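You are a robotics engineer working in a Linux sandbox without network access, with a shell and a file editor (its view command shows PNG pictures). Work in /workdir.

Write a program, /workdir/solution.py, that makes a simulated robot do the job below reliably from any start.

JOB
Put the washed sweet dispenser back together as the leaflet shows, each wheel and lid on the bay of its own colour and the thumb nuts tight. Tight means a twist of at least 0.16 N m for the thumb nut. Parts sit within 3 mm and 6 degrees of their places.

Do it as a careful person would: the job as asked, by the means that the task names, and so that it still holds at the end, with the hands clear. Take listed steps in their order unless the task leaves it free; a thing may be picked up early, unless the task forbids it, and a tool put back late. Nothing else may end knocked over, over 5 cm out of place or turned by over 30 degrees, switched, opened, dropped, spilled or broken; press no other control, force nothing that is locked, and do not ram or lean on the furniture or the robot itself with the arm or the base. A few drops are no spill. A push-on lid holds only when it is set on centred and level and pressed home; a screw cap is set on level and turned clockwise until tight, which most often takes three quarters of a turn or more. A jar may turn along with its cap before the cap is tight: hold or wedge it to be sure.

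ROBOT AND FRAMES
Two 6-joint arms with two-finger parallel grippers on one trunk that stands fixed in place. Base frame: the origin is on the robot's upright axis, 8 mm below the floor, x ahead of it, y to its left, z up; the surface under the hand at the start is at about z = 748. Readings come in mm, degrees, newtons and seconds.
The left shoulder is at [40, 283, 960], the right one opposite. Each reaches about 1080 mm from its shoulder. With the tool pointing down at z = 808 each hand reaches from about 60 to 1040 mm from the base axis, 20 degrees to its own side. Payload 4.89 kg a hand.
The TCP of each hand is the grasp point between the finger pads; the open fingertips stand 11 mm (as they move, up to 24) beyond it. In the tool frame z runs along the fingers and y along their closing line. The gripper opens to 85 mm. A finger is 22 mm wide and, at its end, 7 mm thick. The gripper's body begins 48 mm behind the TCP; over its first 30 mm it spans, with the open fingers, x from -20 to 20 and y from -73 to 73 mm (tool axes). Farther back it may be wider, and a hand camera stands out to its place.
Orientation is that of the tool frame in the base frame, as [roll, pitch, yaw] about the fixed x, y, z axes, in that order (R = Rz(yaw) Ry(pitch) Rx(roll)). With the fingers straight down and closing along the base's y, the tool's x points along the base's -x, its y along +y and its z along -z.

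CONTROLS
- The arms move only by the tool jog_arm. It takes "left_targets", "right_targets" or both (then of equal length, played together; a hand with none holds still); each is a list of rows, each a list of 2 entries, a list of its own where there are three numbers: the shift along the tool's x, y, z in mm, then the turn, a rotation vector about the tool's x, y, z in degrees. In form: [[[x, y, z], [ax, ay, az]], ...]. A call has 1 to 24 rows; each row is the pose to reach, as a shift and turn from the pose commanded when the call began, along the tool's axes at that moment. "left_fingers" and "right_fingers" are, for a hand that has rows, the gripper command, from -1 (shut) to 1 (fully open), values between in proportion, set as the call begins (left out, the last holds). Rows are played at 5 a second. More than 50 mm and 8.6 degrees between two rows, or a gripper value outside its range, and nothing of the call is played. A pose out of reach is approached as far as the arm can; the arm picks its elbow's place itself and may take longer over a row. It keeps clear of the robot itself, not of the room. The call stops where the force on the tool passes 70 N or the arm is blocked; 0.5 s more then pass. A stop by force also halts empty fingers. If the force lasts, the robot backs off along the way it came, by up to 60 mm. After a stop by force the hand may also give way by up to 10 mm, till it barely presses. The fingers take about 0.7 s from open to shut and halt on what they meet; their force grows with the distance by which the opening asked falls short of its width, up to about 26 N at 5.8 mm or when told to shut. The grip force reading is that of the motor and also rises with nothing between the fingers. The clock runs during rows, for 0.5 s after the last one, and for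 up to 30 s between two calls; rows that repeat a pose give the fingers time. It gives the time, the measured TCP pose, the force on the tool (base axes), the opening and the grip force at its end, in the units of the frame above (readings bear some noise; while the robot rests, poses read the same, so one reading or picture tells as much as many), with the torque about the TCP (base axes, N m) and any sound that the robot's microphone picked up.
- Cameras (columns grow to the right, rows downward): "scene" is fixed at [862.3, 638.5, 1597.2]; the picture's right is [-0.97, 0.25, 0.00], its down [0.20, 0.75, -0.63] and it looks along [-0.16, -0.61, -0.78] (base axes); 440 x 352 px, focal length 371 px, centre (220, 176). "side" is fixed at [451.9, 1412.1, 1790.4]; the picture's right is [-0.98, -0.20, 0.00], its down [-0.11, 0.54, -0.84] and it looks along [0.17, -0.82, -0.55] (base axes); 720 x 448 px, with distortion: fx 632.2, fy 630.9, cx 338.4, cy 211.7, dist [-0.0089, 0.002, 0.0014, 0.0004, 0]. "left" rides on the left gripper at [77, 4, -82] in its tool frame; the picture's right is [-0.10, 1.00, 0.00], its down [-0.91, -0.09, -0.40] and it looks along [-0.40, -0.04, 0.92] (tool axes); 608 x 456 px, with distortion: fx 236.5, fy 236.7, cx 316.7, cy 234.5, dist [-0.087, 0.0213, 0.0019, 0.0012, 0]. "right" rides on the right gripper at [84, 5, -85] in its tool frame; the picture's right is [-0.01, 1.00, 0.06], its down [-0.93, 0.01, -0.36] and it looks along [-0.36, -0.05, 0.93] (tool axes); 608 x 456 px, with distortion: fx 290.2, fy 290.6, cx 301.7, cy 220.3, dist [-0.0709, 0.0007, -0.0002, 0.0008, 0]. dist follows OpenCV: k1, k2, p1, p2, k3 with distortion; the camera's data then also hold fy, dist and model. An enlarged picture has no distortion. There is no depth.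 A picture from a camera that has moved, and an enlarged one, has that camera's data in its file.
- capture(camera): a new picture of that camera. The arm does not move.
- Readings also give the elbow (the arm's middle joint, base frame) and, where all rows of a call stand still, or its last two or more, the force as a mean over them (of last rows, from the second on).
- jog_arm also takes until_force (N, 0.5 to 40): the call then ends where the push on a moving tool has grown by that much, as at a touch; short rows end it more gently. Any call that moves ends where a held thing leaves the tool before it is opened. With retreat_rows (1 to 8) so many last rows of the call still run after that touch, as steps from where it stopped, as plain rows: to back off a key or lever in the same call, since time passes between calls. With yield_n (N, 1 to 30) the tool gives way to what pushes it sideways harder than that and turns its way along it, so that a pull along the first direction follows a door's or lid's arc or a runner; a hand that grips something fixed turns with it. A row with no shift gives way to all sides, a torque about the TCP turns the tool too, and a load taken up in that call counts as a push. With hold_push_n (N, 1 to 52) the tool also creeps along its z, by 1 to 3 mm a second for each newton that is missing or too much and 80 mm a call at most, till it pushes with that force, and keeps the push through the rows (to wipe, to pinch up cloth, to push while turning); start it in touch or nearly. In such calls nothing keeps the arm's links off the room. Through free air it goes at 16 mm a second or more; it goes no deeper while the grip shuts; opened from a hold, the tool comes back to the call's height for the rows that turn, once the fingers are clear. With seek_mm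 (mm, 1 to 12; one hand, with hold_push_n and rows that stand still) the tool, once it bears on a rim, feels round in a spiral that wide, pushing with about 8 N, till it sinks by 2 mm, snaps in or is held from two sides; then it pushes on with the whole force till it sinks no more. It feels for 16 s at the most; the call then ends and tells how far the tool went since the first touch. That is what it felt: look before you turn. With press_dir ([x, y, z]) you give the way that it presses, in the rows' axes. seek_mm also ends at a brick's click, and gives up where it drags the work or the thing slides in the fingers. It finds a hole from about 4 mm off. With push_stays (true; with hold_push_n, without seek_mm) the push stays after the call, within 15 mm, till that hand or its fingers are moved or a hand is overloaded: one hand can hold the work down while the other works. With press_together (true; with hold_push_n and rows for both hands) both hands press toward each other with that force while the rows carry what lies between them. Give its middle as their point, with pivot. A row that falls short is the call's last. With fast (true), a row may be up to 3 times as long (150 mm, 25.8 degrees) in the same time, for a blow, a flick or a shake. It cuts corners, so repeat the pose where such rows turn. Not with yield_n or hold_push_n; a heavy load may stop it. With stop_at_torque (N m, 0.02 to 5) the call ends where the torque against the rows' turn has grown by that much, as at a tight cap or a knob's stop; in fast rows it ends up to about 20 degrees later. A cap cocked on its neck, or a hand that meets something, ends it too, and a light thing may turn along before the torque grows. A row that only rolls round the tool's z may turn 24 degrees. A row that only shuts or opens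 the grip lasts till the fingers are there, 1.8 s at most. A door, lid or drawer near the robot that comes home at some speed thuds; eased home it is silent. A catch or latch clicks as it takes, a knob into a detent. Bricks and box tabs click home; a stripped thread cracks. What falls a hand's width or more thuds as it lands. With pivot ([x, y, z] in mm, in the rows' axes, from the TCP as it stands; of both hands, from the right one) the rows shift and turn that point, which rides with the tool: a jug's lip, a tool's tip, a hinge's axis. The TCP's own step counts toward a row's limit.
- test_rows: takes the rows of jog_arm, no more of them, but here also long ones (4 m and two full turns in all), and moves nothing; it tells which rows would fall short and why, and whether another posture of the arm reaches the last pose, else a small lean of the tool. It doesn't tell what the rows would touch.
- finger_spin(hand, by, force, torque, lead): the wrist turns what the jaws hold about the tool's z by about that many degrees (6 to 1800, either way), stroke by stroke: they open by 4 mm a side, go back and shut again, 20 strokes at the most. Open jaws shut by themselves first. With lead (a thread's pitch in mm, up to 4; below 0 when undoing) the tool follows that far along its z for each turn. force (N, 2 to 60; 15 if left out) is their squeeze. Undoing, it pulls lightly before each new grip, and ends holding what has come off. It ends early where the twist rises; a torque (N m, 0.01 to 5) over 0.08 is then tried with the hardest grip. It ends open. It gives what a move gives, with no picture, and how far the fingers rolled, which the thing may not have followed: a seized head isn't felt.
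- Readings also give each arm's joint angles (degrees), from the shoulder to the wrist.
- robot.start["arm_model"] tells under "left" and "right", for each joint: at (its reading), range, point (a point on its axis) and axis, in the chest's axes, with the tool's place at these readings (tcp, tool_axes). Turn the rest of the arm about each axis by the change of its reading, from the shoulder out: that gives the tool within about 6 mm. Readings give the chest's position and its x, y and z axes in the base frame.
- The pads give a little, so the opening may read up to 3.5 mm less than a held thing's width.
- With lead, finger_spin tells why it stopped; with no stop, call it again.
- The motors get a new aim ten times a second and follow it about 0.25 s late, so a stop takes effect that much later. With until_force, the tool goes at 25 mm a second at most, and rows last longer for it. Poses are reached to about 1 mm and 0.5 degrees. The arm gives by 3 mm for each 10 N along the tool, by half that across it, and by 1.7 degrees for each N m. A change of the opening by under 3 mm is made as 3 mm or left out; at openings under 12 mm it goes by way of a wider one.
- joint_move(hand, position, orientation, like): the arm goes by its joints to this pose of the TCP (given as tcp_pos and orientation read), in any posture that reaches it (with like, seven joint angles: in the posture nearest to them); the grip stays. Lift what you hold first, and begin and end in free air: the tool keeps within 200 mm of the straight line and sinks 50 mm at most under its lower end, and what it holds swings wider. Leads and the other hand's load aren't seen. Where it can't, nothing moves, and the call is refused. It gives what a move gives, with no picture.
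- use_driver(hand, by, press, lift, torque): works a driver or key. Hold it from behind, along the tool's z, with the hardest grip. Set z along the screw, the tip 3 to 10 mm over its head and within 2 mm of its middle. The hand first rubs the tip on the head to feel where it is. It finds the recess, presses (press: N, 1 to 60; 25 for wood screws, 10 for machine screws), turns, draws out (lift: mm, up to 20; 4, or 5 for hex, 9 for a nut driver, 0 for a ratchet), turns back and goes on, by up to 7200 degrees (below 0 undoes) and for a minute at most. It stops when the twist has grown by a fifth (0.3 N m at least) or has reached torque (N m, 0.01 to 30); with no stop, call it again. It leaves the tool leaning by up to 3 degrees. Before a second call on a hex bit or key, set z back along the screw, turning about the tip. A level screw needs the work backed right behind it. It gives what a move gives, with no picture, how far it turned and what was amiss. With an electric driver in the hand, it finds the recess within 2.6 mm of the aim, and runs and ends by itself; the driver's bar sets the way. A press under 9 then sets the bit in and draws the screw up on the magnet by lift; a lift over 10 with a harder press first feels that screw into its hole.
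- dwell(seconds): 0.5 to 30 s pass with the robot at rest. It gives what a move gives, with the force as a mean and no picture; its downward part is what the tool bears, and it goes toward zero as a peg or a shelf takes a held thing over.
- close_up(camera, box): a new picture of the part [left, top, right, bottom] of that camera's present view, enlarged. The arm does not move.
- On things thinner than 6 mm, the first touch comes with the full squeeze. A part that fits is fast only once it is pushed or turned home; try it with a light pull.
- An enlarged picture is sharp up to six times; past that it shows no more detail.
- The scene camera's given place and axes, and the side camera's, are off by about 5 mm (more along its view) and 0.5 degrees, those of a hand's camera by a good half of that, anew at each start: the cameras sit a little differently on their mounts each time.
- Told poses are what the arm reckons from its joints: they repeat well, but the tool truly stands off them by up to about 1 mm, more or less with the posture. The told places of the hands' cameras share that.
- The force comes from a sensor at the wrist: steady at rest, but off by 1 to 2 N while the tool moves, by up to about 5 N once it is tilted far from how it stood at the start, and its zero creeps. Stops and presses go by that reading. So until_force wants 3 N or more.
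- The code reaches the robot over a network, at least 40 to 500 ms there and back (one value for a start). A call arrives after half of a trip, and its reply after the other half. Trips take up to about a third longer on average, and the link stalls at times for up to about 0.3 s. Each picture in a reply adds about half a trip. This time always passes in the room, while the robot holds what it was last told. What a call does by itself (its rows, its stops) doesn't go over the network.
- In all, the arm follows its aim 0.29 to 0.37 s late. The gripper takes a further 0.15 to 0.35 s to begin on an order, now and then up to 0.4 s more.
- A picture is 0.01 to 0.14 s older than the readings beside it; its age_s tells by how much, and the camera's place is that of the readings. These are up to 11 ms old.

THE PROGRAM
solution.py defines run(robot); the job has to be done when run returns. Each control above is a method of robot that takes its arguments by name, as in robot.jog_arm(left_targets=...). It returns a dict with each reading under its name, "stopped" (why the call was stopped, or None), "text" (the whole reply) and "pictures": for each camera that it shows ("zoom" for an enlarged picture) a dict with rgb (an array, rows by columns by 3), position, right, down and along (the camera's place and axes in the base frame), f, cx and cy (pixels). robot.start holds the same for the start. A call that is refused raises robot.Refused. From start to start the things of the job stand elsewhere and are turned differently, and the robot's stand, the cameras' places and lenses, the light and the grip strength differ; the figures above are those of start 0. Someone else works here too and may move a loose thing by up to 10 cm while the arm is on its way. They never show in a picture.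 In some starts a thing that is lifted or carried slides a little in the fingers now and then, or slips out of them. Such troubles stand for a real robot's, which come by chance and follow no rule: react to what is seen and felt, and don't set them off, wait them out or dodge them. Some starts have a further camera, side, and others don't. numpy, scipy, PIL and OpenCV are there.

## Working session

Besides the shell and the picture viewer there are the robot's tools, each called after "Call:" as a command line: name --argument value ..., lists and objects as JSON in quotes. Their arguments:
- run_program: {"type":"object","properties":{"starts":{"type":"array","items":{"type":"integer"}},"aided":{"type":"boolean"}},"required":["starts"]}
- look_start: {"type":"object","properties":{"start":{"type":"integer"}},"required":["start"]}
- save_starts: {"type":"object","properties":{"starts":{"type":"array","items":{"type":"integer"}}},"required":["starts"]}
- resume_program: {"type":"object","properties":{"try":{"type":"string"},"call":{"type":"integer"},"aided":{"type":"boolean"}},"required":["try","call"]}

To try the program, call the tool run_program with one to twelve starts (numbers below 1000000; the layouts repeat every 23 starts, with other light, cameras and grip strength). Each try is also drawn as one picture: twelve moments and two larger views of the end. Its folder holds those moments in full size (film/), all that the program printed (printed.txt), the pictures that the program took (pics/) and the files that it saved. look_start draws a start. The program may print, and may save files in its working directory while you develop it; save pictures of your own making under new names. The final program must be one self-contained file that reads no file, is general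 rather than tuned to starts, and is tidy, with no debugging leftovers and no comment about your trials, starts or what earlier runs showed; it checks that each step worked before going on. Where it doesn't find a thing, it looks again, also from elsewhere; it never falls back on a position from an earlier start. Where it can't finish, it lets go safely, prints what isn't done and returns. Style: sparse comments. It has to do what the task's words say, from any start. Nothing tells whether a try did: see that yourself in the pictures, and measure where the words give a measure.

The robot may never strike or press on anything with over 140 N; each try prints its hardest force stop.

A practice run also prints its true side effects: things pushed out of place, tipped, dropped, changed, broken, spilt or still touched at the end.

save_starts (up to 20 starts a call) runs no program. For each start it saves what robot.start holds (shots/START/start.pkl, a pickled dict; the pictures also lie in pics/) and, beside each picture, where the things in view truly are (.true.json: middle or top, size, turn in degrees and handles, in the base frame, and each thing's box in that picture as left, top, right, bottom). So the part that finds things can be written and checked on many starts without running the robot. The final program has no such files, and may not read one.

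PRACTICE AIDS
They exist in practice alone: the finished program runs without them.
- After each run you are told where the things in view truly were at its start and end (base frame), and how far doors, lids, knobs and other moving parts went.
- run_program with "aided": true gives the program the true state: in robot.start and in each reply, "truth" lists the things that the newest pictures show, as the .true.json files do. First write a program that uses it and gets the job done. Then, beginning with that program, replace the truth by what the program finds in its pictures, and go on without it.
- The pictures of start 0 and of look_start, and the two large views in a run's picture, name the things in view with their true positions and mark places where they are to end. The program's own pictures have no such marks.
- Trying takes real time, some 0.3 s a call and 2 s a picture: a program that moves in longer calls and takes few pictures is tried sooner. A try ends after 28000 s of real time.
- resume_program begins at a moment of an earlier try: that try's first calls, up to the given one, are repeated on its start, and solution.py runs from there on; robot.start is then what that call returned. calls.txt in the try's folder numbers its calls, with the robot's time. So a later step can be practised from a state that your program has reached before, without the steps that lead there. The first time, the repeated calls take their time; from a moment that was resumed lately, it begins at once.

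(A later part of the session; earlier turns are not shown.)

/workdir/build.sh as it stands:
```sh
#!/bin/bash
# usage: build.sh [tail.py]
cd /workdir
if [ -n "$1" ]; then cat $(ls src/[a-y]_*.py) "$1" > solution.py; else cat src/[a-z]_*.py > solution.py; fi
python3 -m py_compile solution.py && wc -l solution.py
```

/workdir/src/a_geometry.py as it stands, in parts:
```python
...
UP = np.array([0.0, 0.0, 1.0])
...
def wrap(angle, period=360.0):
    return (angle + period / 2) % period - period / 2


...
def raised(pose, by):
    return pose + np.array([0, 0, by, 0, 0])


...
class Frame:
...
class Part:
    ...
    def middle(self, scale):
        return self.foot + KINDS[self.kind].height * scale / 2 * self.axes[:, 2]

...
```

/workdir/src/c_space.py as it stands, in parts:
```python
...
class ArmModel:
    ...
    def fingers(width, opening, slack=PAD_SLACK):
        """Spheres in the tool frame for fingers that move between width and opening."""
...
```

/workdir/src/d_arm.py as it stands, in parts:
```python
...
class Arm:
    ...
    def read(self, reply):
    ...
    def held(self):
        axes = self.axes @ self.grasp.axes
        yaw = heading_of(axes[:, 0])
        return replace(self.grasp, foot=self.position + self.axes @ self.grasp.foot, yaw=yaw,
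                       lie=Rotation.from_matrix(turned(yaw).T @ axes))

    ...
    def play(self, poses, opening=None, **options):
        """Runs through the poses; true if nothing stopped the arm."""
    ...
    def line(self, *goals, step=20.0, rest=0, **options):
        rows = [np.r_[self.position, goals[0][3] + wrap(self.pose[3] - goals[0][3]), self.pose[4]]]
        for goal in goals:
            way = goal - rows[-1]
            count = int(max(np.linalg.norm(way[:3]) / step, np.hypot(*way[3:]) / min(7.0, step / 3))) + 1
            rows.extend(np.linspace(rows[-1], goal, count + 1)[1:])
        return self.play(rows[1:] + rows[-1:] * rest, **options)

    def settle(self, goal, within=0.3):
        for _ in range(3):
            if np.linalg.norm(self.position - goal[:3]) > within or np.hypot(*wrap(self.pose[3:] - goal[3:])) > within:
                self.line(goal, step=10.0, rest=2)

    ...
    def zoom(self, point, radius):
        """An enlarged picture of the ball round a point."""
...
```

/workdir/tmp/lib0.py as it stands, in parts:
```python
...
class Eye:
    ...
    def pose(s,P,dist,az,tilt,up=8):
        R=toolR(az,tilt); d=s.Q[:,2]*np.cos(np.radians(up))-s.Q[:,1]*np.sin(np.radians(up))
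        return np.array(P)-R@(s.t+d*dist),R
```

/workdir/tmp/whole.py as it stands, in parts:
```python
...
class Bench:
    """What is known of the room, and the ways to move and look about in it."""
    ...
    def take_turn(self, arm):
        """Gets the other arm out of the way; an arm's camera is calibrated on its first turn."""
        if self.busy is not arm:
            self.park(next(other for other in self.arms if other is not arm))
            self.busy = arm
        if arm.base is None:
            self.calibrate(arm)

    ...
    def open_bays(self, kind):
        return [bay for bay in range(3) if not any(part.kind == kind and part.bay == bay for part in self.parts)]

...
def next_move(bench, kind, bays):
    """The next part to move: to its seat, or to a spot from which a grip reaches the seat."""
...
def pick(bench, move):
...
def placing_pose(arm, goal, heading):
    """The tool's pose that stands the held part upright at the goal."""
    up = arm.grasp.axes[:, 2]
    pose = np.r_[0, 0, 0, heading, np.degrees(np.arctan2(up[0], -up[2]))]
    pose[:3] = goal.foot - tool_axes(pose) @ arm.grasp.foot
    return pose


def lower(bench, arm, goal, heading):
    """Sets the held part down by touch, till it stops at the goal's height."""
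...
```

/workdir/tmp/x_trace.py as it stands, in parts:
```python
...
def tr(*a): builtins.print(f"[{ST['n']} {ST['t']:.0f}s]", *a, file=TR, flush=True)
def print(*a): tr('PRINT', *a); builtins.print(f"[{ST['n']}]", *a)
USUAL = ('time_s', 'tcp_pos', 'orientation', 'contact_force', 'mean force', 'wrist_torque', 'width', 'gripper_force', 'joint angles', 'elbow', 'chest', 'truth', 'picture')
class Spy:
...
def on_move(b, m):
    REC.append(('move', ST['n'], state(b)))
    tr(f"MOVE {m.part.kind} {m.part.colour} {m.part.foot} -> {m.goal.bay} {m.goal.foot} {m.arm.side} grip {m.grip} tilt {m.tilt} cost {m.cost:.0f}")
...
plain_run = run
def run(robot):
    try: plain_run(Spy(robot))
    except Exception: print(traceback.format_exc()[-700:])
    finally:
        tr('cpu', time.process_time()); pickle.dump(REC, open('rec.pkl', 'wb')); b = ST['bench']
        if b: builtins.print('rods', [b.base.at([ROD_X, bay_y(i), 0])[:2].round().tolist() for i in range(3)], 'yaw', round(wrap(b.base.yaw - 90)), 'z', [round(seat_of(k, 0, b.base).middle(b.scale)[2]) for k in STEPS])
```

```bash
cd /workdir && grep -n -A22 "MOVE nut" runs/014_start10/trace.txt | sed 's/[a-z]* joints allow a turn[^|]*|\?//g' | cut -c1-420 | head -60
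```

```text
351:[359 866s] MOVE nut None [877.3 223.1 741.1] -> 2 [591.4 -51.  940.5] left grip 180.0 tilt 0.0 cost 6
352-[360 871s]    jog_arm r [ 360.2 -379.6 1170.1] F [0.9 0.  0.1] w 67.2 
353-[361 877s]    jog_arm l [877.1 222.9 867. ] F [-0.6  0.1  0.2] w 44.9 
354-[362 878s]    jog_arm l [877.1 223.  868.6] F [-0.5  0.6 -0.2] w 45.3 
355-[364 883s]    jog_arm l [877.9 223.5 793.9] F [-0.6  0.8 -0.2] w 44.9 
356-[365 883s]   seen nut 0.78 [-0.1  0.7  0. ] err [ 0.2 -0.2  0.1] tilt 0 dyaw -14.7
357-[366 886s]    jog_arm l [877.1 223.6 767.8] F [-0.6  0.2  0.4] w 44.9 
358-[367 888s]    jog_arm l [877.1 223.6 767.9] F [-0.4  0.1  0.3] w 29.7 
359-[368 889s]    jog_arm l [877.1 223.6 767.9] F [-0.7  0.3  0.3] w 29.7 
360-[369 891s]    jog_arm l [877.2 224.  867.8] F [-0.5  0.8 -1.5] w 29.7 
361-[370 896s]    jog_arm l [590.9 -51.1 998.1] F [ 0.   0.3 -0.7] w 29.7 
362-[371 896s]   in hand nut 0.77 [-0.7 -0.   0.6] [-0.  -0.4  0. ] err [ 0.7 -0.2 -0.3] tilt 0 dyaw -14.7
363-[372 898s]    jog_arm l [591.  -51.  999.9] F [-0.1  0.2 -1.3] w 29.7 
364-[373 901s]    jog_arm l [590.3 -50.7 975.2] F [-0.2  0.7  0.3] w 29.7  stopped in row 4 (left hand): the force on the tool changed by as much as was asked; the commanded pose now lies on the row's line, as far along as the tool got
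365-[373 901s]   down nut [-0.3 -0.4  7.4]
366-[374 968s]    finger_spin l [590.7 -51.2 972.2] F [-0.6  0.3 -0.4] w 44.4 fingers rolled: 1080.0 | strokes: 7
367-[375 1032s]    finger_spin l [590.4 -50.7 969.5] F [-1.2  0.2 -0.7] w 44.4 fingers rolled: 900.0 | strokes: 6
368-[376 1068s]    finger_spin l [590.1 -50.7 969.3] F [-0.7  0.8 -0.8] w 44.9 fingers rolled: 200.0 | strokes: 4 | stopped: the twist at the wrist rose to the torque asked for
369-[377 1070s]    jog_arm l [590.1 -50.7 969.3] F [-0.9  0.7 -0.6] w 38.9 
370-[378 1072s]    jog_arm l [ 590.5  -50.6 1001.6] F [-0.8  0.3 -1. ] w 38.9 
371:[378 1072s] MOVE nut None [506.4  79.1 741.1] -> 0 [753.6 -12.1 940.5] left grip 180.0 tilt 0.0 cost 6
372-[379 1076s]    jog_arm l [506.2  78.8 866.8] F [-1.   0.2 -0.1] w 44.9 
373-[381 1081s]    jog_arm l [506.3  78.9 794.9] F [-0.6 -0.1  0.1] w 44.9 
374-[382 1081s]   seen nut 0.77 [-0.   0.2  0. ] 
375-[383 1084s]    jog_arm l [506.4  79.2 767.3] F [-0.5  0.3  0.2] w 44.9 
376-[384 1085s]    jog_arm l [506.4  79.1 767.4] F [-0.8  0.2  0.2] w 29.7 
377-[385 1086s]    jog_arm l [506.4  79.1 767.4] F [-1.1  0.2  0.3] w 29.7 
378-[386 1089s]    jog_arm l [505.9  80.1 867.5] F [-0.8  0.3 -1.2] w 29.7 
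379-[387 1093s]    jog_arm l [ 753.7  -11.4 1000.1] F [-1.1 -0.1 -0.8] w 29.7 
380-[388 1093s]   in hand nut 0.83 [-0.7 -0.   1. ] [ 0.  -0.1  0. ] 
381-[389 1095s]    jog_arm l [753.1 -11.8 999.8] F [-1.1  0.1 -0.3] w 29.7 
382-[390 1096s]    jog_arm l [753.1 -11.8 999.9] F [-1.2  0.4 -0.5] w 29.7 
383-[391 1098s]    jog_arm l [752.9 -12.6 999.8] F [-1.3  0.8 -0.3] w 29.7 
384-[392 1100s]    jog_arm l [752.7 -12.1 974.9] F [-0.9  0.4  0.5] w 29.7  stopped in row 4 (left hand): the force on the tool changed by as much as was asked; the commanded pose now lies on the row's line, as far along as the tool got
385-[392 1100s]   down nut [-0.1 -0.3  7.2]
386-[393 1168s]    finger_spin l [753.1 -12.  971.1] F [-0.2  0.5 -0.9] w 44.4 fingers rolled: 1080.0 | strokes: 7
387-[394 1234s]    finger_spin l [752.9 -12.2 968.9] F [-0.7  0.  -0.8] w 44.4 fingers rolled: 900.0 | strokes: 6
388-[395 1268s]    finger_spin l [753.5 -12.  968.1] F [-0.8 -0.1 -0.4] w 44.9 fingers rolled: 201.0 | strokes: 4 | stopped: the twist at the wrist rose to the torque asked for
389-[396 1270s]    jog_arm l [753.5 -12.  968.1] F [-0.8  0.  -0.5] w 38.9 
390-[397 1271s]    jog_arm l [ 753.3  -12.2 1000.9] F [-1.8 -0.2 -0.6] w 38.9 
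391:[397 1271s] MOVE nut None [501.1  -7.9 741.1] -> 1 [672.5 -31.5 940.5] left grip 180.0 tilt 0.0 cost 6
392-[398 1276s]    jog_arm l [501.5  -6.8 866.8] F [-1.3  0.  -0.5] w 44.9 
393-[400 1280s]    jog_arm l [501.   -7.4 794. ] F [-0.9  0.4 -0.2] w 44.4 
394-[401 1280s]   seen nut 0.71 [0.1 1.  0. ] 
395-[402 1283s]    jog_arm l [501.   -7.3 767.8] F [-1.2  0.   0. ] w 44.4 
396-[403 1286s]    jog_arm l [500.9  -7.3 767.8] F [-0.9  0.2 -0.2] w 29.7 
397-[404 1286s]    jog_arm l [500.9  -7.3 767.8] F [-0.7  0.2 -0.1] w 29.7 
398-[405 1289s]    jog_arm l [501.   -6.9 867.7] F [-0.5  0.1 -1.9] w 29.7 
399-[406 1293s]    jog_arm l [672.1 -31.4 999.6] F [-0.6  0.4 -1.3] w 29.7 
400-[407 1293s]   in hand nut 0.76 [-0.7  0.   1. ] [-0.  -0.6 -0. ] 
401-[408 1295s]    jog_arm l [ 671.6  -31.8 1000. ] F [-0.7  0.1 -1.5] w 29.7 
402-[409 1296s]    jog_arm l [ 671.6  -31.8 1000.8] F [-0.6  0.2 -1.2] w 29.7 
403-[410 1298s]    jog_arm l [ 671.7  -31.5 1000.4] F [-1.1 -0.5 -1.3] w 29.7 
404-[411 1300s]    jog_arm l [671.7 -31.7 974.8] F [-1.5 -0.1 -0.5] w 29.7  stopped in row 4 (left hand): the force on the tool changed by as much as was asked; the commanded pose now lies on the row's line, as far along as the tool got
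405-[411 1300s]   down nut [-0.1 -0.1  6.6]
406-[412 1367s]    finger_spin l [671.5 -31.8 972.1] F [-0.6  0.1 -0.6] w 44.4 fingers rolled: 1090.0 | strokes: 7
407-[413 1432s]    finger_spin l [672.2 -31.2 969.7] F [-0.4  0.9 -1.1] w 44.4 fingers rolled: 900.0 | strokes: 6
408-[414 1467s]    finger_spin l [671.8 -31.3 969.6] F [-0.4  0.3 -1.2] w 44.4 fingers rolled: 181.0 | strokes: 4 | stopped: the twist at the wrist rose to the torque asked for
409-[415 1469s]    jog_arm l [671.8 -31.3 969.6] F [-0.8  0.4 -1.2] w 38.4 
410-[416 1470s]    jog_arm l [ 671.5  -31.7 1001.8] F [-0.8  0.  -1.3] w 38.4 
```

```bash
cd /workdir && grep -n -B22 -A16 "MOVE nut" runs/014_start2/trace.txt | sed 's/[a-z]* joints allow a turn[^|]*|\?//g' | cut -c1-220 | head -60; ls runs/014_start2/pics | grep png | tail -12
```

```text
362-[373 890s]    jog_arm r [ 710.  -116.5  962.5] F [ 1.3  0.4 -1.5] w 72.0 
363-[374 892s]    jog_arm r [ 710.  -116.5 1020.6] F [ 1.4  0.8 -2.6] w 72.0 
364-[374 892s] MOVE lid yellow [927.1  -0.1 740.7] -> 1 [ 619.4 -133.2  934.4] left grip 150.0 tilt -18.0 cost 3
365-[375 898s]    jog_arm r [ 342.1 -533.3 1164.4] F [ 0.8  0.8 -1.7] w 72.0 
366-[376 899s]    jog_arm r [ 329.6 -545.1 1170.2] F [ 1.1  1.  -1.6] w 72.0 
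367-[377 905s]    jog_arm l [852.1  67.6 906.3] F [ 0.  -0.2  0.3] w 78.4 
368-[378 907s]    jog_arm l [924.8   1.7 870.3] F [0.  0.  0.3] w 78.4 
369-[380 912s]    jog_arm l [925.2   1.5 799.3] F [ 0.6 -0.2  0.2] w 78.4 
370-[381 912s]   seen lid 0.72 [ 1.3 -0.8  0. ] err [ 0.4  0.1 -1. ] tilt 0 dyaw -10.9
371-[382 915s]    jog_arm l [926.3  -0.4 769.4] F [ 0.3 -0.2  0.6] w 78.4 
372-[383 917s]    jog_arm l [926.3  -0.4 769.7] F [0.3 0.1 0.8] w 61.2 
373-[384 918s]    jog_arm l [926.5  -0.4 769.9] F [ 0.  -0.6  1.2] w 61.2 
374-[385 921s]    jog_arm l [925.6   0.7 869.3] F [ 0.3 -0.2 -0.7] w 61.2 
375-[386 926s]    jog_arm l [ 618.1 -131.8 1021.2] F [ 0.6  0.5 -0.3] w 61.2 
376-[387 926s]   in hand lid 0.71 [-0.1 -0.  -1.6] [-0.   0.4 -0. ] err [0.4 0.4 0.9] tilt 0 dyaw -11.4
377-[388 928s]    jog_arm l [ 618.1 -131.9 1020.1] F [0.1 0.2 0.2] w 61.2 
378-[389 929s]    jog_arm l [ 617.1 -133.  1020. ] F [0.5 0.  0. ] w 61.2 
379-[390 931s]    jog_arm l [ 618.1 -131.8 1019.8] F [-0.1 -0.5 -0.1] w 61.2 
380-[391 935s]    jog_arm l [ 618.6 -132.8  962.8] F [ 0.2 -0.4  1.2] w 60.8  stopped in row 8 (left hand): the force on the tool changed by as much as was asked; the commanded pose now lies on the row's line, as far alo
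381-[391 935s]   down lid [0.3 0.4 0.8]
382-[392 936s]    jog_arm l [ 618.6 -132.8  962.8] F [ 0.3 -0.4  0.9] w 72.0 
383-[393 938s]    jog_arm l [ 618.1 -132.5 1020.6] F [-0.2  0.  -0.2] w 72.0 
384:[393 938s] MOVE nut None [438.4  53.4 740.7] -> 2 [ 529.7 -149.4  959.1] left grip 180.0 tilt 0.0 cost 6
385-[394 943s]    jog_arm l [438.7  53.5 866.4] F [ 0.1  0.2 -0.1] w 47.2 
386-[396 947s]    jog_arm l [438.9  53.5 793.6] F [ 0.5 -0.2 -0.6] w 47.2 
387-[397 947s]   seen nut 0.83 [1.3 0.4 0. ] 
388-[398 950s]    jog_arm l [439.7  53.2 767.6] F [ 0.1 -0.2  0. ] w 47.2 
389-[399 952s]    jog_arm l [439.7  53.1 767.4] F [ 0.1 -0.2 -0.1] w 30.8 
390-[400 954s]    jog_arm l [439.7  53.1 767.4] F [ 0.  -0.3  0.1] w 30.8 
391-[401 956s]    jog_arm l [439.1  54.6 867.9] F [-0.2  0.1 -1. ] w 30.8 
392-[402 960s]    jog_arm l [ 529.7 -149.1 1019.4] F [ 0.2 -0.7 -0.7] w 29.6 
393-[403 960s]   in hand nut 0.69 [ 0.7 -0.  -1.2] [ 0.   0.2 -0. ] 
394-[404 962s]    jog_arm l [ 530.6 -149.3 1018. ] F [ 0.  -0.3 -1.3] w 29.6 
395-[405 964s]    jog_arm l [ 530.6 -149.6  994.5] F [ 0.7 -0.1  0.1] w 29.6  stopped in row 4 (left hand): the force on the tool changed by as much as was asked; the commanded pose now lies on the row's line, as far alo
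396-[405 964s]   down nut [ 0.2  0.2 10. ]
397-[406 1032s]    finger_spin l [ 530.2 -149.5  990.3] F [ 0.  -0.2 -0.1] w 45.2 fingers rolled: 1090.0 | strokes: 7
398-[407 1098s]    finger_spin l [ 529.7 -149.1  987.4] F [ 0.6  0.2 -0.5] w 45.2 fingers rolled: 900.0 | strokes: 6
399-[408 1145s]    finger_spin l [ 529.6 -149.2  985.5] F [ 0.2 -0.1 -0.7] w 45.2 fingers rolled: 383.0 | strokes: 5 | stopped: the twist at the wrist rose to the torque asked for
400-[409 1146s]    jog_arm l [ 529.6 -149.2  985.5] F [ 0.3  0.3 -0.8] w 41.2 
401-[410 1148s]    jog_arm l [ 530.2 -149.5 1018.6] F [ 0.6  0.2 -0.8] w 41.2 
402:[410 1148s] MOVE nut None [314.8 -35.3 740.7] -> 0 [ 709.2 -117.1  959.1] left grip 120.0 tilt 0.0 cost 6
403-[411 1152s]    jog_arm l [314.7 -34.  867. ] F [ 0.8  0.5 -0.3] w 47.2 
404-[413 1157s]    jog_arm l [314.8 -35.1 794.4] F [ 0.9  0.1 -0.4] w 47.2 
405-[414 1157s]   seen nut 0.84 [0.9 0.3 0. ] 
406-[415 1160s]    jog_arm l [316.  -35.2 767. ] F [ 0.5  0.  -0.5] w 47.2 
407-[416 1162s]    jog_arm l [316.  -35.3 767. ] F [ 0.4 -0.3 -0.5] w 30.8 
408-[417 1163s]    jog_arm l [316.  -35.2 767. ] F [ 0.3 -0.1 -0.4] w 30.8 
409-[418 1166s]    jog_arm l [315.6 -34.9 868. ] F [ 0.8 -0.2 -1.3] w 30.8 
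410-[419 1171s]    jog_arm l [ 709.2 -118.3 1018.6] F [ 0.6  0.  -1. ] w 30.8 
411-[420 1171s]   in hand nut 0.82 [-0.1 -0.  -0.2] [-0.   0.1  0. ] 
412-[421 1173s]    jog_arm l [ 709.5 -117.4 1017.9] F [ 0.6 -0.4 -1.9] w 30.8 
413-[422 1174s]    jog_arm l [ 709.7 -117.4 1018.9] F [ 0.8 -0.1 -1.8] w 30.8 
414-[423 1176s]    jog_arm l [ 709.6 -117.4 1018.8] F [ 0.5  0.1 -1.7] w 30.8 
415-[424 1178s]    jog_arm l [ 709.2 -117.4  995.7] F [ 0.7 -0.2  0.1] w 29.6  stopped in row 4 (left hand): the force on the tool changed by as much as was asked; the commanded pose now lies on the row's line, as far al
416-[424 1178s]   down nut [ 0.3 -0.2 10.5]
417-[425 1243s]    finger_spin l [ 710.7 -116.7  996.6] F [ 0.5  0.5 -1. ] w 45.2 fingers rolled: 1020.0 | strokes: 7
418-[426 1308s]    finger_spin l [ 709.6 -117.6  997.1] F [ 0.6  0.  -0.4] w 45.2 fingers rolled: 900.0 | strokes: 6
406_zoom.png
409_zoom.png
415_zoom.png
426_zoom.png
429_zoom.png
435_zoom.png
443_zoom.png
445_zoom.png
452_zoom.png
463_zoom.png
466_zoom.png
472_zoom.png
```

View /workdir/runs/014_start2/film.png

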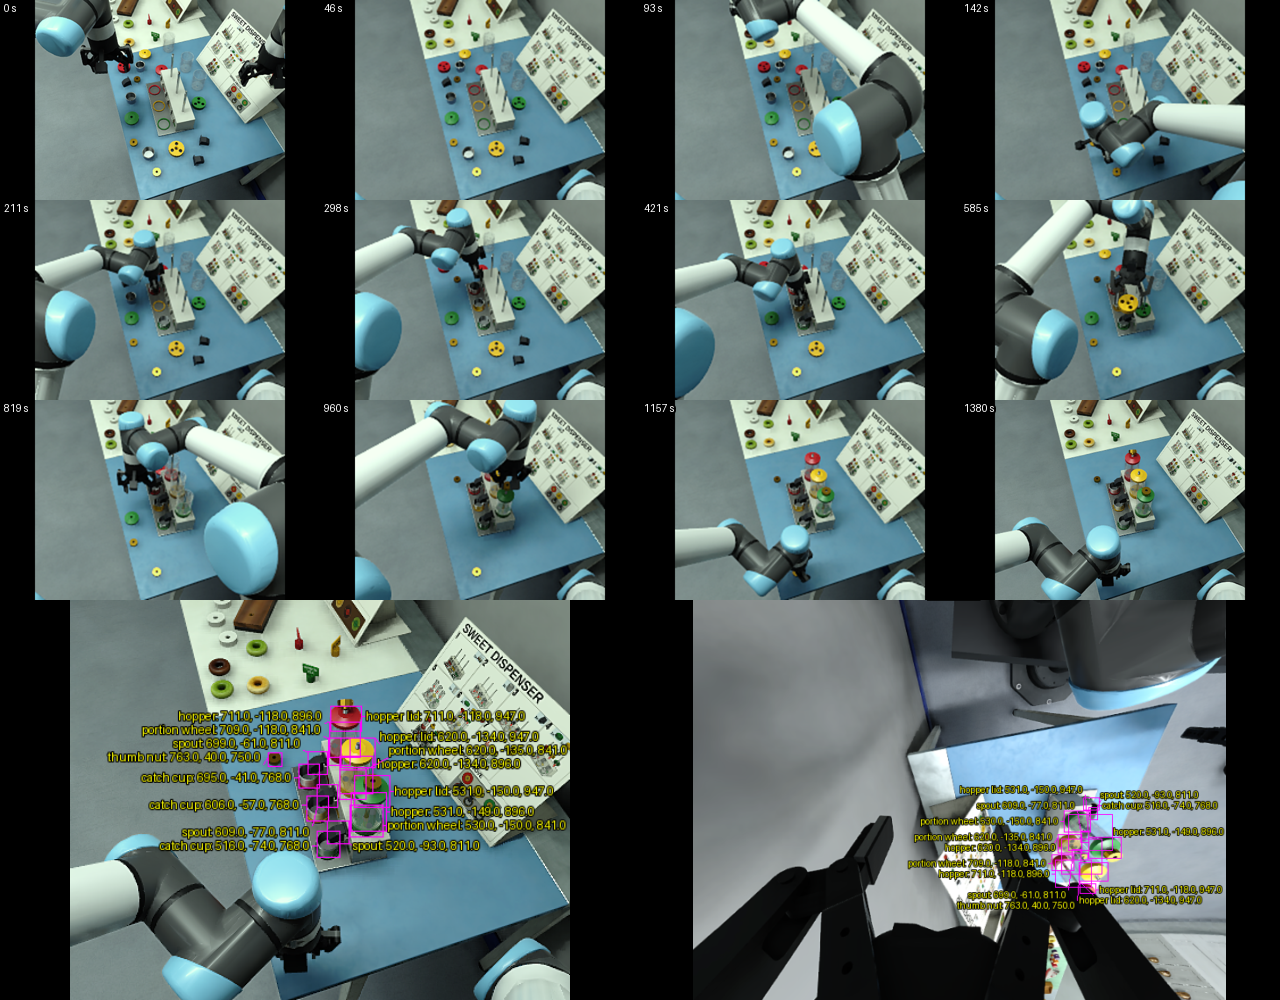

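View /workdir/runs/014_start2/pics/472_zoom.png

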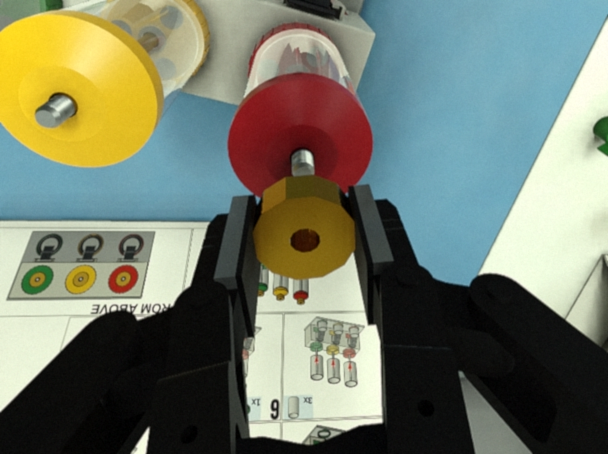

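```bash
cd /workdir && python3 - <<'E'
import re
s=open('tmp/x_trace.py').read()
s=s.replace("'truth', 'picture')","'truth', 'picture', 'joints allow')")
s=s.replace("    try: plain_run(Spy(robot))","""    REC.append(('start', 0, {k: ({c: {a: b for a, b in p.items() if a != 'rgb'} for c, p in v.items()} if k == 'pictures' else v) for k, v in robot.start.items()}))
    try: (resumed if 'resumed' in globals() else plain_run)(Spy(robot))""")
open('tmp/x_trace.py','w').write(s)
E
cat > tmp/mk_resume.py <<'E'
# usage: mk_resume.py RUNDIR CALL body.py   (body defines go(bench, robot); default: carry on with the job)
import sys,pickle,base64,subprocess,re,zlib
run,call=sys.argv[1],int(sys.argv[2])
R=pickle.load(open(f'/workdir/runs/{run}/rec.pkl','rb'))
st=[r[2] for r in R if r[0]=='start' and 'arm_model' in r[2]]
if st: st=st[0]
else:
    st=pickle.load(open(f"/workdir/shots/{run.split('start')[1]}/start.pkl",'rb'))
    st={k: ({c: {a: b for a, b in p.items() if a != 'rgb'} for c, p in v.items()} if k == 'pictures' else v) for k, v in st.items()}
st.pop('truth',None)
rec=[r for r in R if r[0] in('move','survey') and r[1]<=call][-1]; print('state of',rec[:2])
blob=base64.b64encode(zlib.compress(pickle.dumps((st,rec[2])))).decode()
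body=open(sys.argv[3]).read() if len(sys.argv)>3 else 'def go(bench, robot): finish(bench)\n'
open('/workdir/tmp/x_resume.py','w').write(open('/workdir/tmp/x_trace.py').read()+f'''
import base64, zlib
def resumed(robot):
    st, S = pickle.loads(zlib.decompress(base64.b64decode("{blob}")))
    REC[0] = ('start', 0, st); ST['n'] = {call}
    now = robot.start; robot.start = st
    b = Bench.__new__(Bench); b.robot, b.rng = robot, np.random.default_rng(0)
    b.arms = [Arm(robot, s) for s in ('right', 'left')]
    b.parts = [Part(**p) for p in S['parts']]; b.clutter, b.colours, b.surveyed, b.busy, b.room_views = S['clutter'], S['colours'], True, None, []
    b.base, b.mat, b.leaflet = (Frame(*S[k]) for k in ('base', 'mat', 'leaflet')); b.__dict__.update(S.get('more', {{}}))
    for a in b.arms:
        a.read(now); a.slip, a.base = S['arms'][a.side][0], Frame(*S['arms'][a.side][1])
    b.busy = min(b.arms, key=lambda a: a.position[2]); ST['bench'] = b
    go(b, robot)
'''+body)
subprocess.run(['/workdir/build.sh','tmp/x_resume.py'])
E
cat > tmp/b_nut1.py <<'E'
def go(b, robot):
    m = next_move(b, 'nut', b.open_bays('nut')); on_move(b, m); arm = m.arm
    b.take_turn(arm); pick(b, m); lower(b, arm, m.goal, m.goal.yaw + m.grip)
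    def say(t): tr(t, arm.pose, 'F', arm.force, 'T', arm.torque.round(3).tolist(), arm.width)
    say('touch'); arm.zoom(arm.held().middle(1), 40)
    arm.play([arm.pose] * 10, hold_push_n=8); say('push')
    arm.play([arm.pose] * 10, hold_push_n=8, yield_n=2); say('push yield')
    arm.zoom(arm.held().middle(1), 40)
    p = arm.pose.copy()
    for k in range(3):
        p = arm.pose.copy()
        arm.play([p - [0, 0, 0, a, 0] for a in np.arange(5, 41, 5)], hold_push_n=8, stop_at_torque=0.15); say('turn')
    p = arm.pose.copy()
    arm.line(raised(p, 4), step=1, until_force=5); say('pull')
E
python3 tmp/mk_resume.py 014_start2 410 tmp/b_nut1.py; grep -h "finger_spin" runs/014_start11/trace.txt | sed 's/[a-z]* joints allow a turn[^|]*|\?//g' | cut -c1-200
```

```text
1541 solution.py
state of ('move', 410)
[360 1034s]    finger_spin l [810.3 144.9 958.7] F [-0.3 -0.7 -0.1] w 40.5 fingers rolled: 1020.0 | strokes: 7
[361 1099s]    finger_spin l [809.5 144.3 955.8] F [0.4 0.6 0.1] w 40.5 fingers rolled: 900.0 | strokes: 6
[362 1147s]    finger_spin l [810.4 144.7 954. ] F [-0.2  0.3  0.7] w 39.6 fingers rolled: 421.0 | strokes: 5 | stopped: the twist at the wrist rose to the torque asked for
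[379 1251s]    finger_spin l [833.9 220.8 959.3] F [-0.3  0.1  0.1] w 40.5 fingers rolled: 1010.0 | strokes: 7
[380 1315s]    finger_spin l [833.8 221.5 956.3] F [-0.2 -0.1  0.6] w 40.5 fingers rolled: 900.0 | strokes: 6
[381 1374s]    finger_spin l [835. 221. 955.] F [-0.5  0.1  0.3] w 39.6 fingers rolled: 541.0 | strokes: 6 | stopped: the twist at the wrist rose to the torque asked for
[418 1534s]    finger_spin l [786.   67.8 956.9] F [-0.4  0.   0.7] w 40.5 fingers rolled: 1050.0 | strokes: 7
[419 1597s]    finger_spin l [786.2  67.6 954.8] F [-0.6 -0.4  0.6] w 39.2 fingers rolled: 900.0 | strokes: 6
[420 1644s]    finger_spin l [785.4  68.  952.2] F [-0.5  0.1  0.5] w 39.2 fingers rolled: 382.0 | strokes: 5 | stopped: the twist at the wrist rose to the torque asked for
```

Call:
resume_program --try "014_start2" --call 410 --aided true

```text
start 2: the program ran to its end; ended at 1193 s after 22 calls; force stops 0; side effects: sd nut2 is still touched; picture: runs/015_start2/film.png
truly, at the start (base frame, mm): catch cup middle [386.0, -6.0, 760.0], turned 76.0 degrees; spout middle [744.0, 92.0, 758.0], turned -154.0 degrees; portion wheel middle [846.0, 106.0, 751.0], turned -167.0 degrees; hopper middle [828.0, -204.0, 787.0], turned 55.0 degrees; hopper lid middle [815.0, -82.0, 754.0], turned 128.0 degrees; catch cup middle [835.0, 24.0, 760.0], turned 176.0 degrees; spout middle [429.0, -235.0, 758.0], turned -13.0 degrees; portion wheel middle [403.0, -117.0, 751.0], turned -7.0 degrees; hopper middle [715.0, -248.0, 787.0], turned -69.0 degrees; hopper lid middle [928.0, -1.0, 754.0], turned -49.0 degrees; catch cup middle [650.0, 67.0, 760.0], turned 68.0 degrees; spout middle [352.0, -200.0, 758.0], turned 4.0 degrees; portion wheel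 middle [614.0, -239.0, 751.0], turned -125.0 degrees; hopper middle [972.0, -128.0, 787.0], turned 56.0 degrees; hopper lid middle [551.0, 63.0, 754.0], turned 14.0 degrees; thumb nut middle [763.0, 40.0, 750.0], turned 64.0 degrees
truly, at the end (base frame, mm): catch cup middle [517.0, -74.0, 768.0], turned 76.0 degrees; spout middle [699.0, -61.0, 811.0], turned -170.0 degrees; portion wheel middle [709.0, -118.0, 841.0], turned -170.0 degrees; hopper middle [620.0, -134.0, 896.0], turned 56.0 degrees; hopper lid middle [709.0, -118.0, 947.0], turned 128.0 degrees; catch cup middle [695.0, -41.0, 768.0], turned 178.0 degrees; spout middle [520.0, -93.0, 811.0], turned -170.0 degrees; portion wheel middle [620.0, -135.0, 841.0], turned -170.0 degrees; hopper middle [531.0, -150.0, 896.0], turned -69.0 degrees; hopper lid middle [620.0, -134.0, 947.0], turned -48.0 degrees; catch cup middle [606.0, -57.0, 768.0], turned 69.0 degrees; spout middle [609.0, -77.0, 811.0], turned -170.0 degrees; portion wheel middle [530.0, -150.0, 841.0], turned -49.0 degrees; hopper middle [710.0, -118.0, 896.0], turned 82.0 degrees; hopper lid middle [531.0, -150.0, 947.0], turned 14.0 degrees; thumb nut middle [763.0, 40.0, 750.0], turned 64.0 degrees
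rods [[709.0, -118.0], [619.0, -134.0], [530.0, -150.0]] yaw -170 z [768, 811, 840, 895, 946, 967]
```

```bash
cd /workdir; tail -24 runs/015_start2/trace.txt | cut -c1-330; ls runs/015_start2/pics
```

```text
[410 0s] MOVE nut None [314.8 -35.3 740.7] -> 0 [ 709.2 -117.1  959.1] left grip 120.0 tilt 0.0 cost 6
[411 1152s]    jog_arm l [315.1 -34.2 867.3] F [ 0.7  0.  -0.3] w 47.2 
[413 1157s]    jog_arm l [315.2 -34.5 794.6] F [0.6 0.1 0. ] w 47.2 
[414 1157s]   seen nut 0.86 [0.8 0.2 0. ] 
[415 1160s]    jog_arm l [315.4 -35.7 766.7] F [ 0.4  0.2 -0.5] w 47.2 
[416 1162s]    jog_arm l [315.4 -35.7 766.8] F [ 0.5 -0.4 -0.8] w 30.8 
[420 1170s]   in hand nut 0.80 [ 0.3 -0.  -0.2] [-0.   0.1 -0. ] 
[424 1178s]    jog_arm l [ 709.3 -116.9  993.8] F [ 0.7 -0.1  0.4] w 29.6 stopped in row 4 (left hand): the force on the tool changed by as much as was asked; the commanded pose now lies on the row's line, as far along as the tool got
[424 1178s]   down nut [-0.8  0.1  8.9]
[424 1178s] touch [ 709.3 -116.9  993.8  119.9   -0.5] F [ 0.7 -0.1  0.4] T [-0.01, 0.16, -0.02] 29.6
[426 1181s] push [ 709.4 -116.8  993.8  120.    -0.6] F [-1.   2.8  6.8] T [0.12, 0.03, -0.04] 29.6
[427 1184s] push yield [ 709.4 -116.8  993.7  119.9   -0.7] F [-0.3 -0.1  6.8] T [0.06, 0.03, -0.04] 29.6
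[429 1186s] turn [ 709.9 -116.6  993.6   80.3   -0.7] F [ 0.7 -0.6  8. ] T [0.05, 0.3, 0.0] 29.6
[430 1189s] turn [ 710.4 -116.8  993.3   40.3   -0.7] F [ 3.7 -1.7  6.6] T [-0.02, 0.21, 0.01] 29.6
[431 1191s] turn [ 710.4 -117.4  993.     0.4   -0.8] F [ 2.2 -0.4  8.5] T [-0.06, 0.0, -0.01] 29.6
[432 1193s]    jog_arm l [ 710.4 -117.5  993. ] F [ 2.9 -2.9  0.8] w 29.6 
[432 1193s] pull [ 710.4 -117.5  993.    -0.    -0.9] F [ 2.9 -2.9  0.8] T [-0.21, -0.02, 0.01] 29.6
[432 1193s] cpu 2.278042549
464_zoom.json
464_zoom.png
467_zoom.json
467_zoom.png
473_zoom.json
473_zoom.png
478_zoom.json
478_zoom.png
481_zoom.json
481_zoom.png
```

```bash
cd /workdir && cat > tmp/b_nut2.py <<'E'
def go(b, robot):
    m = next_move(b, 'nut', b.open_bays('nut')); on_move(b, m); arm = m.arm
    b.take_turn(arm); pick(b, m); lower(b, arm, m.goal, m.goal.yaw + m.grip)
    def say(t): tr('SAY', t, arm.pose, 'F', arm.force, 'T', arm.torque.round(3).tolist(), arm.width)
    p = arm.pose.copy(); p[4] = 0; say('first')
    for d in [(0,0),(0,-.6),(0,-1.2),(0,-2),(0,-3),(0,1),(0,2),(0,3),(1,0),(2,0),(3,0),(-1,0),(-2,0),(-3,0),(0,0)]:
        q = p + [*d, 0, 0, 0]
        arm.line(raised(arm.pose, 14), step=5, until_force=15); arm.settle(raised(q, 12)); say(f'above {d}')
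        arm.line(raised(q, -5), step=10, until_force=7); say('  touch')
        arm.play([arm.pose] * 5, hold_push_n=10); say('  push')
E
python3 tmp/mk_resume.py 014_start2 410 tmp/b_nut2.py
```

```text
1537 solution.py
state of ('move', 410)
```

Call:
resume_program --try "014_start2" --call 410

```text
start 2: the program ran to its end; ended at 1313 s after 100 calls; force stops 0; side effects: sd nut2 is still touched; picture: runs/016_start2/film.png
truly, at the start (base frame, mm): catch cup middle [386.0, -6.0, 760.0], turned 76.0 degrees; spout middle [744.0, 92.0, 758.0], turned -154.0 degrees; portion wheel middle [846.0, 106.0, 751.0], turned -167.0 degrees; hopper middle [828.0, -204.0, 787.0], turned 55.0 degrees; hopper lid middle [815.0, -82.0, 754.0], turned 128.0 degrees; catch cup middle [835.0, 24.0, 760.0], turned 176.0 degrees; spout middle [429.0, -235.0, 758.0], turned -13.0 degrees; portion wheel middle [403.0, -117.0, 751.0], turned -7.0 degrees; hopper middle [715.0, -248.0, 787.0], turned -69.0 degrees; hopper lid middle [928.0, -1.0, 754.0], turned -49.0 degrees; catch cup middle [650.0, 67.0, 760.0], turned 68.0 degrees; spout middle [352.0, -200.0, 758.0], turned 4.0 degrees; portion wheel middle [614.0, -239.0, 751.0], turned -125.0 degrees; hopper middle [972.0, -128.0, 787.0], turned 56.0 degrees; hopper lid middle [551.0, 63.0, 754.0], turned 14.0 degrees; thumb nut middle [763.0, 40.0, 750.0], turned 64.0 degrees
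truly, at the end (base frame, mm): catch cup middle [519.0, -78.0, 768.0], turned 72.0 degrees; spout middle [700.0, -63.0, 811.0], turned -169.0 degrees; portion wheel middle [711.0, -120.0, 841.0], turned -169.0 degrees; hopper middle [622.0, -137.0, 896.0], turned 57.0 degrees; hopper lid middle [711.0, -120.0, 947.0], turned 130.0 degrees; catch cup middle [698.0, -43.0, 768.0], turned 177.0 degrees; spout middle [522.0, -96.0, 811.0], turned -169.0 degrees; portion wheel middle [621.0, -137.0, 841.0], turned -169.0 degrees; hopper middle [532.0, -153.0, 896.0], turned -68.0 degrees; hopper lid middle [622.0, -137.0, 947.0], turned -47.0 degrees; catch cup middle [608.0, -60.0, 768.0], turned 68.0 degrees; spout middle [611.0, -80.0, 811.0], turned -169.0 degrees; portion wheel middle [533.0, -153.0, 841.0], turned -48.0 degrees; hopper middle [712.0, -120.0, 896.0], turned 84.0 degrees; hopper lid middle [533.0, -153.0, 947.0], turned 15.0 degrees; thumb nut middle [763.0, 40.0, 750.0], turned 64.0 degrees
rods [[709.0, -118.0], [619.0, -134.0], [530.0, -150.0]] yaw -170 z [768, 811, 840, 895, 946, 967]
```

```bash
cd /workdir; grep SAY runs/016_start2/trace.txt | cut -c1-200
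```

```text
[424 1178s] SAY first [ 709.6 -117.   994.4  120.3    0.6] F [-0.3  0.3  0.2] T [-0.02, 0.05, -0.01] 30.0
[428 1184s] SAY above (0, 0) [ 709.7 -117.3 1006.7  120.7    0.2] F [ 0.3  0.6 -1.2] T [-0.1, 0.08, -0.03] 30.0
[429 1185s] SAY   touch [ 709.2 -117.   994.3  120.2   -0.1] F [ 0.8 -0.5  0.3] T [0.0, 0.11, -0.02] 30.0
[430 1187s] SAY   push [ 709.1 -117.   994.2  120.3   -0.2] F [0.  0.2 8.3] T [0.02, 0.17, 0.0] 30.0
[434 1193s] SAY above (0, -0.6) [ 709.  -117.1 1006.3  120.7   -0.1] F [ 0.1  0.3 -1.6] T [-0.07, 0.06, -0.03] 30.0
[435 1195s] SAY   touch [ 709.3 -117.2  994.3  120.2   -0.1] F [0.9 0.1 0. ] T [0.01, 0.16, 0.0] 29.6
[436 1197s] SAY   push [ 709.3 -117.2  994.3  120.3   -0.1] F [-0.5  3.4  8.5] T [0.04, 0.18, 0.0] 29.6
[439 1201s] SAY above (0, -1.2) [ 709.8 -118.2 1006.6  120.3   -0.1] F [ 0.5  0.6 -1.7] T [-0.1, 0.12, -0.02] 29.6
[440 1203s] SAY   touch [ 709.6 -117.6  994.4  120.3   -0.1] F [0.9 0.3 0.2] T [-0.06, 0.18, -0.02] 29.6
[441 1205s] SAY   push [ 709.6 -117.6  994.4  120.3   -0.2] F [0.5 0.4 8.8] T [0.0, 0.26, -0.05] 29.6
[445 1210s] SAY above (0, -2) [ 709.2 -118.9 1006.3  120.3    0. ] F [ 0.3 -0.1 -1.2] T [0.0, 0.08, -0.02] 29.6
[446 1212s] SAY   touch [ 709.6 -117.9  994.4  120.3    0.2] F [-0.1  2.5 -0.2] T [0.1, 0.18, -0.02] 29.6
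[447 1214s] SAY   push [ 709.5 -118.   994.3  120.4    0. ] F [-0.4  5.2  9.4] T [0.09, 0.29, 0.0] 29.6
[451 1220s] SAY above (0, -3) [ 709.2 -120.7 1006.7  120.3    0.4] F [ 0.7 -0.1 -1.5] T [-0.01, 0.15, -0.02] 29.6
[452 1222s] SAY   touch [ 710.2 -118.7  993.8  120.3    0.3] F [-0.7  3.4 -2. ] T [-0.05, 0.13, -0.03] 29.6
[453 1224s] SAY   push [ 710.2 -118.5  993.7  120.4   -0.3] F [1.1 6.3 9.5] T [0.03, 0.04, -0.06] 29.6
[456 1228s] SAY above (0, 1) [ 709.6 -116.2 1006.6  120.4    0.1] F [ 0.8 -0.4 -1.4] T [0.03, 0.16, -0.03] 29.6
[457 1230s] SAY   touch [ 709.9 -117.6  993.9  119.9   -0.1] F [ 0.7 -2.8 -0.9] T [-0.12, 0.06, -0.02] 29.6
[458 1231s] SAY   push [ 710.  -117.6  993.9  119.9   -0.1] F [ 0.  -2.4  9.6] T [-0.05, 0.05, 0.0] 29.6
[462 1237s] SAY above (0, 2) [ 710.3 -115.7 1006.2  120.4    0.2] F [ 0.7 -0.3 -1.3] T [0.02, 0.16, -0.03] 29.6
[463 1239s] SAY   touch [ 709.3 -114.5  996.5  120.4   -0.1] F [-0.3  0.4  0.7] T [-0.03, 0.09, -0.03] 29.6
[464 1241s] SAY   push [ 709.4 -114.5  996.5  120.4   -0.4] F [-0.4  1.1 10.2] T [-0.12, 0.11, -0.03] 29.6
[468 1246s] SAY above (0, 3) [ 709.2 -114.4 1006.   120.4   -0.1] F [ 0.5 -0.1 -1.3] T [-0.02, 0.12, -0.04] 29.6
[469 1248s] SAY   touch [ 709.4 -114.1  996.8  120.4   -0.1] F [-0.1  0.2 -0.1] T [-0.01, 0.15, -0.03] 29.6
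[470 1250s] SAY   push [ 709.4 -114.2  996.8  120.4   -0.3] F [-1.   0.8  9.8] T [-0.06, 0.17, -0.02] 29.6
[474 1256s] SAY above (1, 0) [ 710.6 -116.6 1006.7  119.9   -0. ] F [ 0.4  0.2 -2.1] T [-0.06, 0.1, -0.02] 29.6
[475 1258s] SAY   touch [ 710.2 -117.7  993.6  120.3    0. ] F [ 0.4 -0.4 -0.1] T [0.02, 0.1, -0.04] 29.6
[476 1260s] SAY   push [ 710.2 -117.6  993.6  120.4   -0.1] F [-2.6 -1.9  8.4] T [0.06, 0.18, 0.0] 29.6
[480 1265s] SAY above (2, 0) [ 710.9 -117.6 1006.3  119.9   -0.1] F [ 0.7  0.2 -1.6] T [-0.05, 0.14, -0.02] 29.6
[481 1267s] SAY   touch [ 710.5 -117.7  993.5  120.3   -0.1] F [ 0.3 -0.5 -0.2] T [-0.02, 0.13, -0.05] 29.6
[482 1269s] SAY   push [ 710.5 -117.6  993.5  120.3   -0.2] F [-2.3 -2.1  8.5] T [0.01, 0.25, -0.04] 29.6
[486 1275s] SAY above (3, 0) [ 712.6 -116.8 1006.4  120.4   -0.1] F [ 0.6  0.4 -1.5] T [-0.08, 0.13, -0.02] 29.6
[487 1276s] SAY   touch [ 711.1 -117.7  994.9  120.4    0. ] F [ 0.4  0.6 -1.3] T [-0.11, 0.11, -0.02] 29.6
[488 1278s] SAY   push [ 711.4 -118.3  993.2  120.3   -0.1] F [-2.1 -3.9  9.5] T [0.01, 0.2, -0.03] 29.6
[492 1284s] SAY above (-1, 0) [ 708.8 -117.6 1006.1  120.4    0.1] F [ 0.3 -0.2 -1.6] T [0.0, 0.09, -0.04] 29.6
[493 1286s] SAY   touch [ 709.1 -117.4  995.7  119.9   -0.4] F [ 1.5  0.3 -0.7] T [-0.1, 0.14, -0.02] 29.6
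[494 1288s] SAY   push [ 710.9 -117.4  992.6  119.9   -0.5] F [ 6.5 -1.1  9.6] T [-0.07, 0.12, -0.02] 29.6
[496 1290s] SAY above (-2, 0) [ 707.6 -117.1 1006.3  120.4   -0.1] F [ 0.9 -0.1 -1.5] T [-0.01, 0.18, -0.02] 29.6
[497 1292s] SAY   touch [ 708.1 -117.4  995.5  120.4   -0.1] F [ 1.2 -0.2 -0.1] T [-0.06, 0.01, -0.01] 29.6
[498 1294s] SAY   push [ 708.9 -117.2  994.6  120.4   -0.7] F [ 4.3 -3.1  8.5] T [-0.09, -0.03, -0.03] 29.6
[502 1300s] SAY above (-3, 0) [ 706.5 -116.8 1006.4  120.5    0. ] F [ 0.4 -0.1 -1.6] T [0.0, 0.11, -0.02] 29.6
[503 1302s] SAY   touch [ 706.6 -117.   994.4  120.    -0.5] F [0.3 0.  0. ] T [-0.02, 0.07, -0.02] 29.6
[504 1304s] SAY   push [ 706.6 -117.2  994.4  120.    -0.3] F [-0.7  0.7 10.1] T [0.0, -0.01, -0.02] 29.6
[508 1309s] SAY above (0, 0) [ 710.  -117.1 1006.   120.     0.1] F [ 0.7  0.2 -1.8] T [-0.05, 0.15, -0.02] 29.6
[509 1311s] SAY   touch [ 709.9 -116.   992.   120.5    0. ] F [ 0.7  0.6 -0.6] T [-0.03, 0.11, -0.01] 29.6
[510 1313s] SAY   push [ 709.9 -116.   991.9  120.5    0. ] F [-0.9  3.8  7.9] T [0.01, 0.05, -0.05] 29.6
```

```bash
cd /workdir && cat > tmp/b_nut3.py <<'E'
def go(b, robot):
    m = next_move(b, 'nut', b.open_bays('nut')); m = replace(m, tilt=18.0); on_move(b, m); arm = m.arm
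    b.take_turn(arm); pick(b, m); lower(b, arm, m.goal, m.goal.yaw + m.grip + 60)
    def say(t): tr('SAY', t, arm.pose, 'foot', arm.held().foot - m.goal.foot, 'F', arm.force, 'T', arm.torque.round(3).tolist(), arm.width, bool(arm.stopped))
    say('first'); h = arm.pose[3]; here = arm.held()
    at = lambda turn, down=0: raised(placing_pose(arm, here, h - turn), -down)
    arm.line(at(0, -7), step=2, rest=1, until_force=4); say('pull loose')
    arm.line(at(0, 5), step=10, until_force=7); say('touch')
    down = (-UP @ arm.axes).round(4).tolist()
    arm.play([at(a) for a in np.r_[0, 0, 0, 6:91:6]], hold_push_n=7, press_dir=down, yield_n=2, stop_at_torque=0.2); say('push turn')
    here = arm.held()
    arm.line(at(90, -7), step=2, rest=1, until_force=4); say('pull')
    total = 0
    for k in range(34):
        arm.fingers(40)
        arm.play([at(a, total / 288) for a in np.r_[82.5:-1:-7.5, 0]]); arm.fingers(0); say('shut')
        ok = arm.play([at(a, (total + a) / 288) for a in np.r_[7.5:91:7.5, 90]], stop_at_torque=0.12); total += 90; say(f'stroke {total}')
        if not ok: break
    arm.zoom(arm.held().middle(1), 50)
    a0 = wrap(h - arm.pose[3])
    for k in range(10):
        arm.play([arm.pose] * 3); say('rest')
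        if abs(arm.torque[2]) > 0.33: break
        a0 = wrap(h - arm.pose[3])
        arm.play([at(a0 + a, total / 288) for a in (1, 2, 3)]); say('more')
    arm.fingers(40); arm.line(raised(arm.pose, 30))
E
python3 tmp/mk_resume.py 014_start2 410 tmp/b_nut3.py
```

```text
1553 solution.py
state of ('move', 410)
```

Call:
resume_program --try "014_start2" --call 410

```text
start 2: the program ran to its end; ended at 1166 s after 8 calls; force stops 0; side effects: sd nut2 is still touched; picture: runs/017_start2/film.png
truly, at the start (base frame, mm): catch cup middle [386.0, -6.0, 760.0], turned 76.0 degrees; spout middle [744.0, 92.0, 758.0], turned -154.0 degrees; portion wheel middle [846.0, 106.0, 751.0], turned -167.0 degrees; hopper middle [828.0, -204.0, 787.0], turned 55.0 degrees; hopper lid middle [815.0, -82.0, 754.0], turned 128.0 degrees; catch cup middle [835.0, 24.0, 760.0], turned 176.0 degrees; spout middle [429.0, -235.0, 758.0], turned -13.0 degrees; portion wheel middle [403.0, -117.0, 751.0], turned -7.0 degrees; hopper middle [715.0, -248.0, 787.0], turned -69.0 degrees; hopper lid middle [928.0, -1.0, 754.0], turned -49.0 degrees; catch cup middle [650.0, 67.0, 760.0], turned 68.0 degrees; spout middle [352.0, -200.0, 758.0], turned 4.0 degrees; portion wheel middle [614.0, -239.0, 751.0], turned -125.0 degrees; hopper middle [972.0, -128.0, 787.0], turned 56.0 degrees; hopper lid middle [551.0, 63.0, 754.0], turned 14.0 degrees; thumb nut middle [763.0, 40.0, 750.0], turned 64.0 degrees
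truly, at the end (base frame, mm): catch cup middle [517.0, -74.0, 768.0], turned 76.0 degrees; spout middle [699.0, -61.0, 811.0], turned -170.0 degrees; portion wheel middle [709.0, -118.0, 841.0], turned -170.0 degrees; hopper middle [620.0, -134.0, 896.0], turned 56.0 degrees; hopper lid middle [709.0, -118.0, 947.0], turned 128.0 degrees; catch cup middle [695.0, -41.0, 768.0], turned 178.0 degrees; spout middle [520.0, -93.0, 811.0], turned -170.0 degrees; portion wheel middle [620.0, -135.0, 841.0], turned -170.0 degrees; hopper middle [531.0, -150.0, 896.0], turned -69.0 degrees; hopper lid middle [620.0, -134.0, 947.0], turned -48.0 degrees; catch cup middle [606.0, -57.0, 768.0], turned 69.0 degrees; spout middle [609.0, -77.0, 811.0], turned -170.0 degrees; portion wheel middle [530.0, -150.0, 841.0], turned -49.0 degrees; hopper middle [710.0, -118.0, 896.0], turned 82.0 degrees; hopper lid middle [531.0, -150.0, 947.0], turned 14.0 degrees; thumb nut middle [763.0, 40.0, 750.0], turned 64.0 degrees
[418]                               ~~~~~^^^^^^^^^^^^^^^^^^^^^^^^^^^^^^^^^^^^^^^^^^
  File "solution.py", line 1479, in g
    r = f(*a, **k)
  File "solution.py", line 1355, in lower
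    bench.travel(arm, raised(placing_pose(arm, goal, heading), rise))
    ~~~~~~~~~~~~^^^^^^^^^^^^^^^^^^^^^^^^^^^^^^^^^^^^^^^^^^^^^^^^^^^^^
  File "solution.py", line 1047, in travel
    arm.follow(find_path(arm.model, room, arm.pose, goal, hand, self.rng, arm.grasp and self.mat), opening)
               ~~~~~~~~~^^^^^^^^^^^^^^^^^^^^^^^^^^^^^^^^^^^^^^^^^^^^^^^^^^^^^^^^^^^^^^^^^^^^^^^^^
  File "solution.py", line 564, in find_path
    raise Trouble("no free way for the arm")
<run_path>.Trouble: no free way for the arm

rods [[709.0, -118.0], [619.0, -134.0], [530.0, -150.0]] yaw -170 z [768, 811, 840, 895, 946, 967]
```

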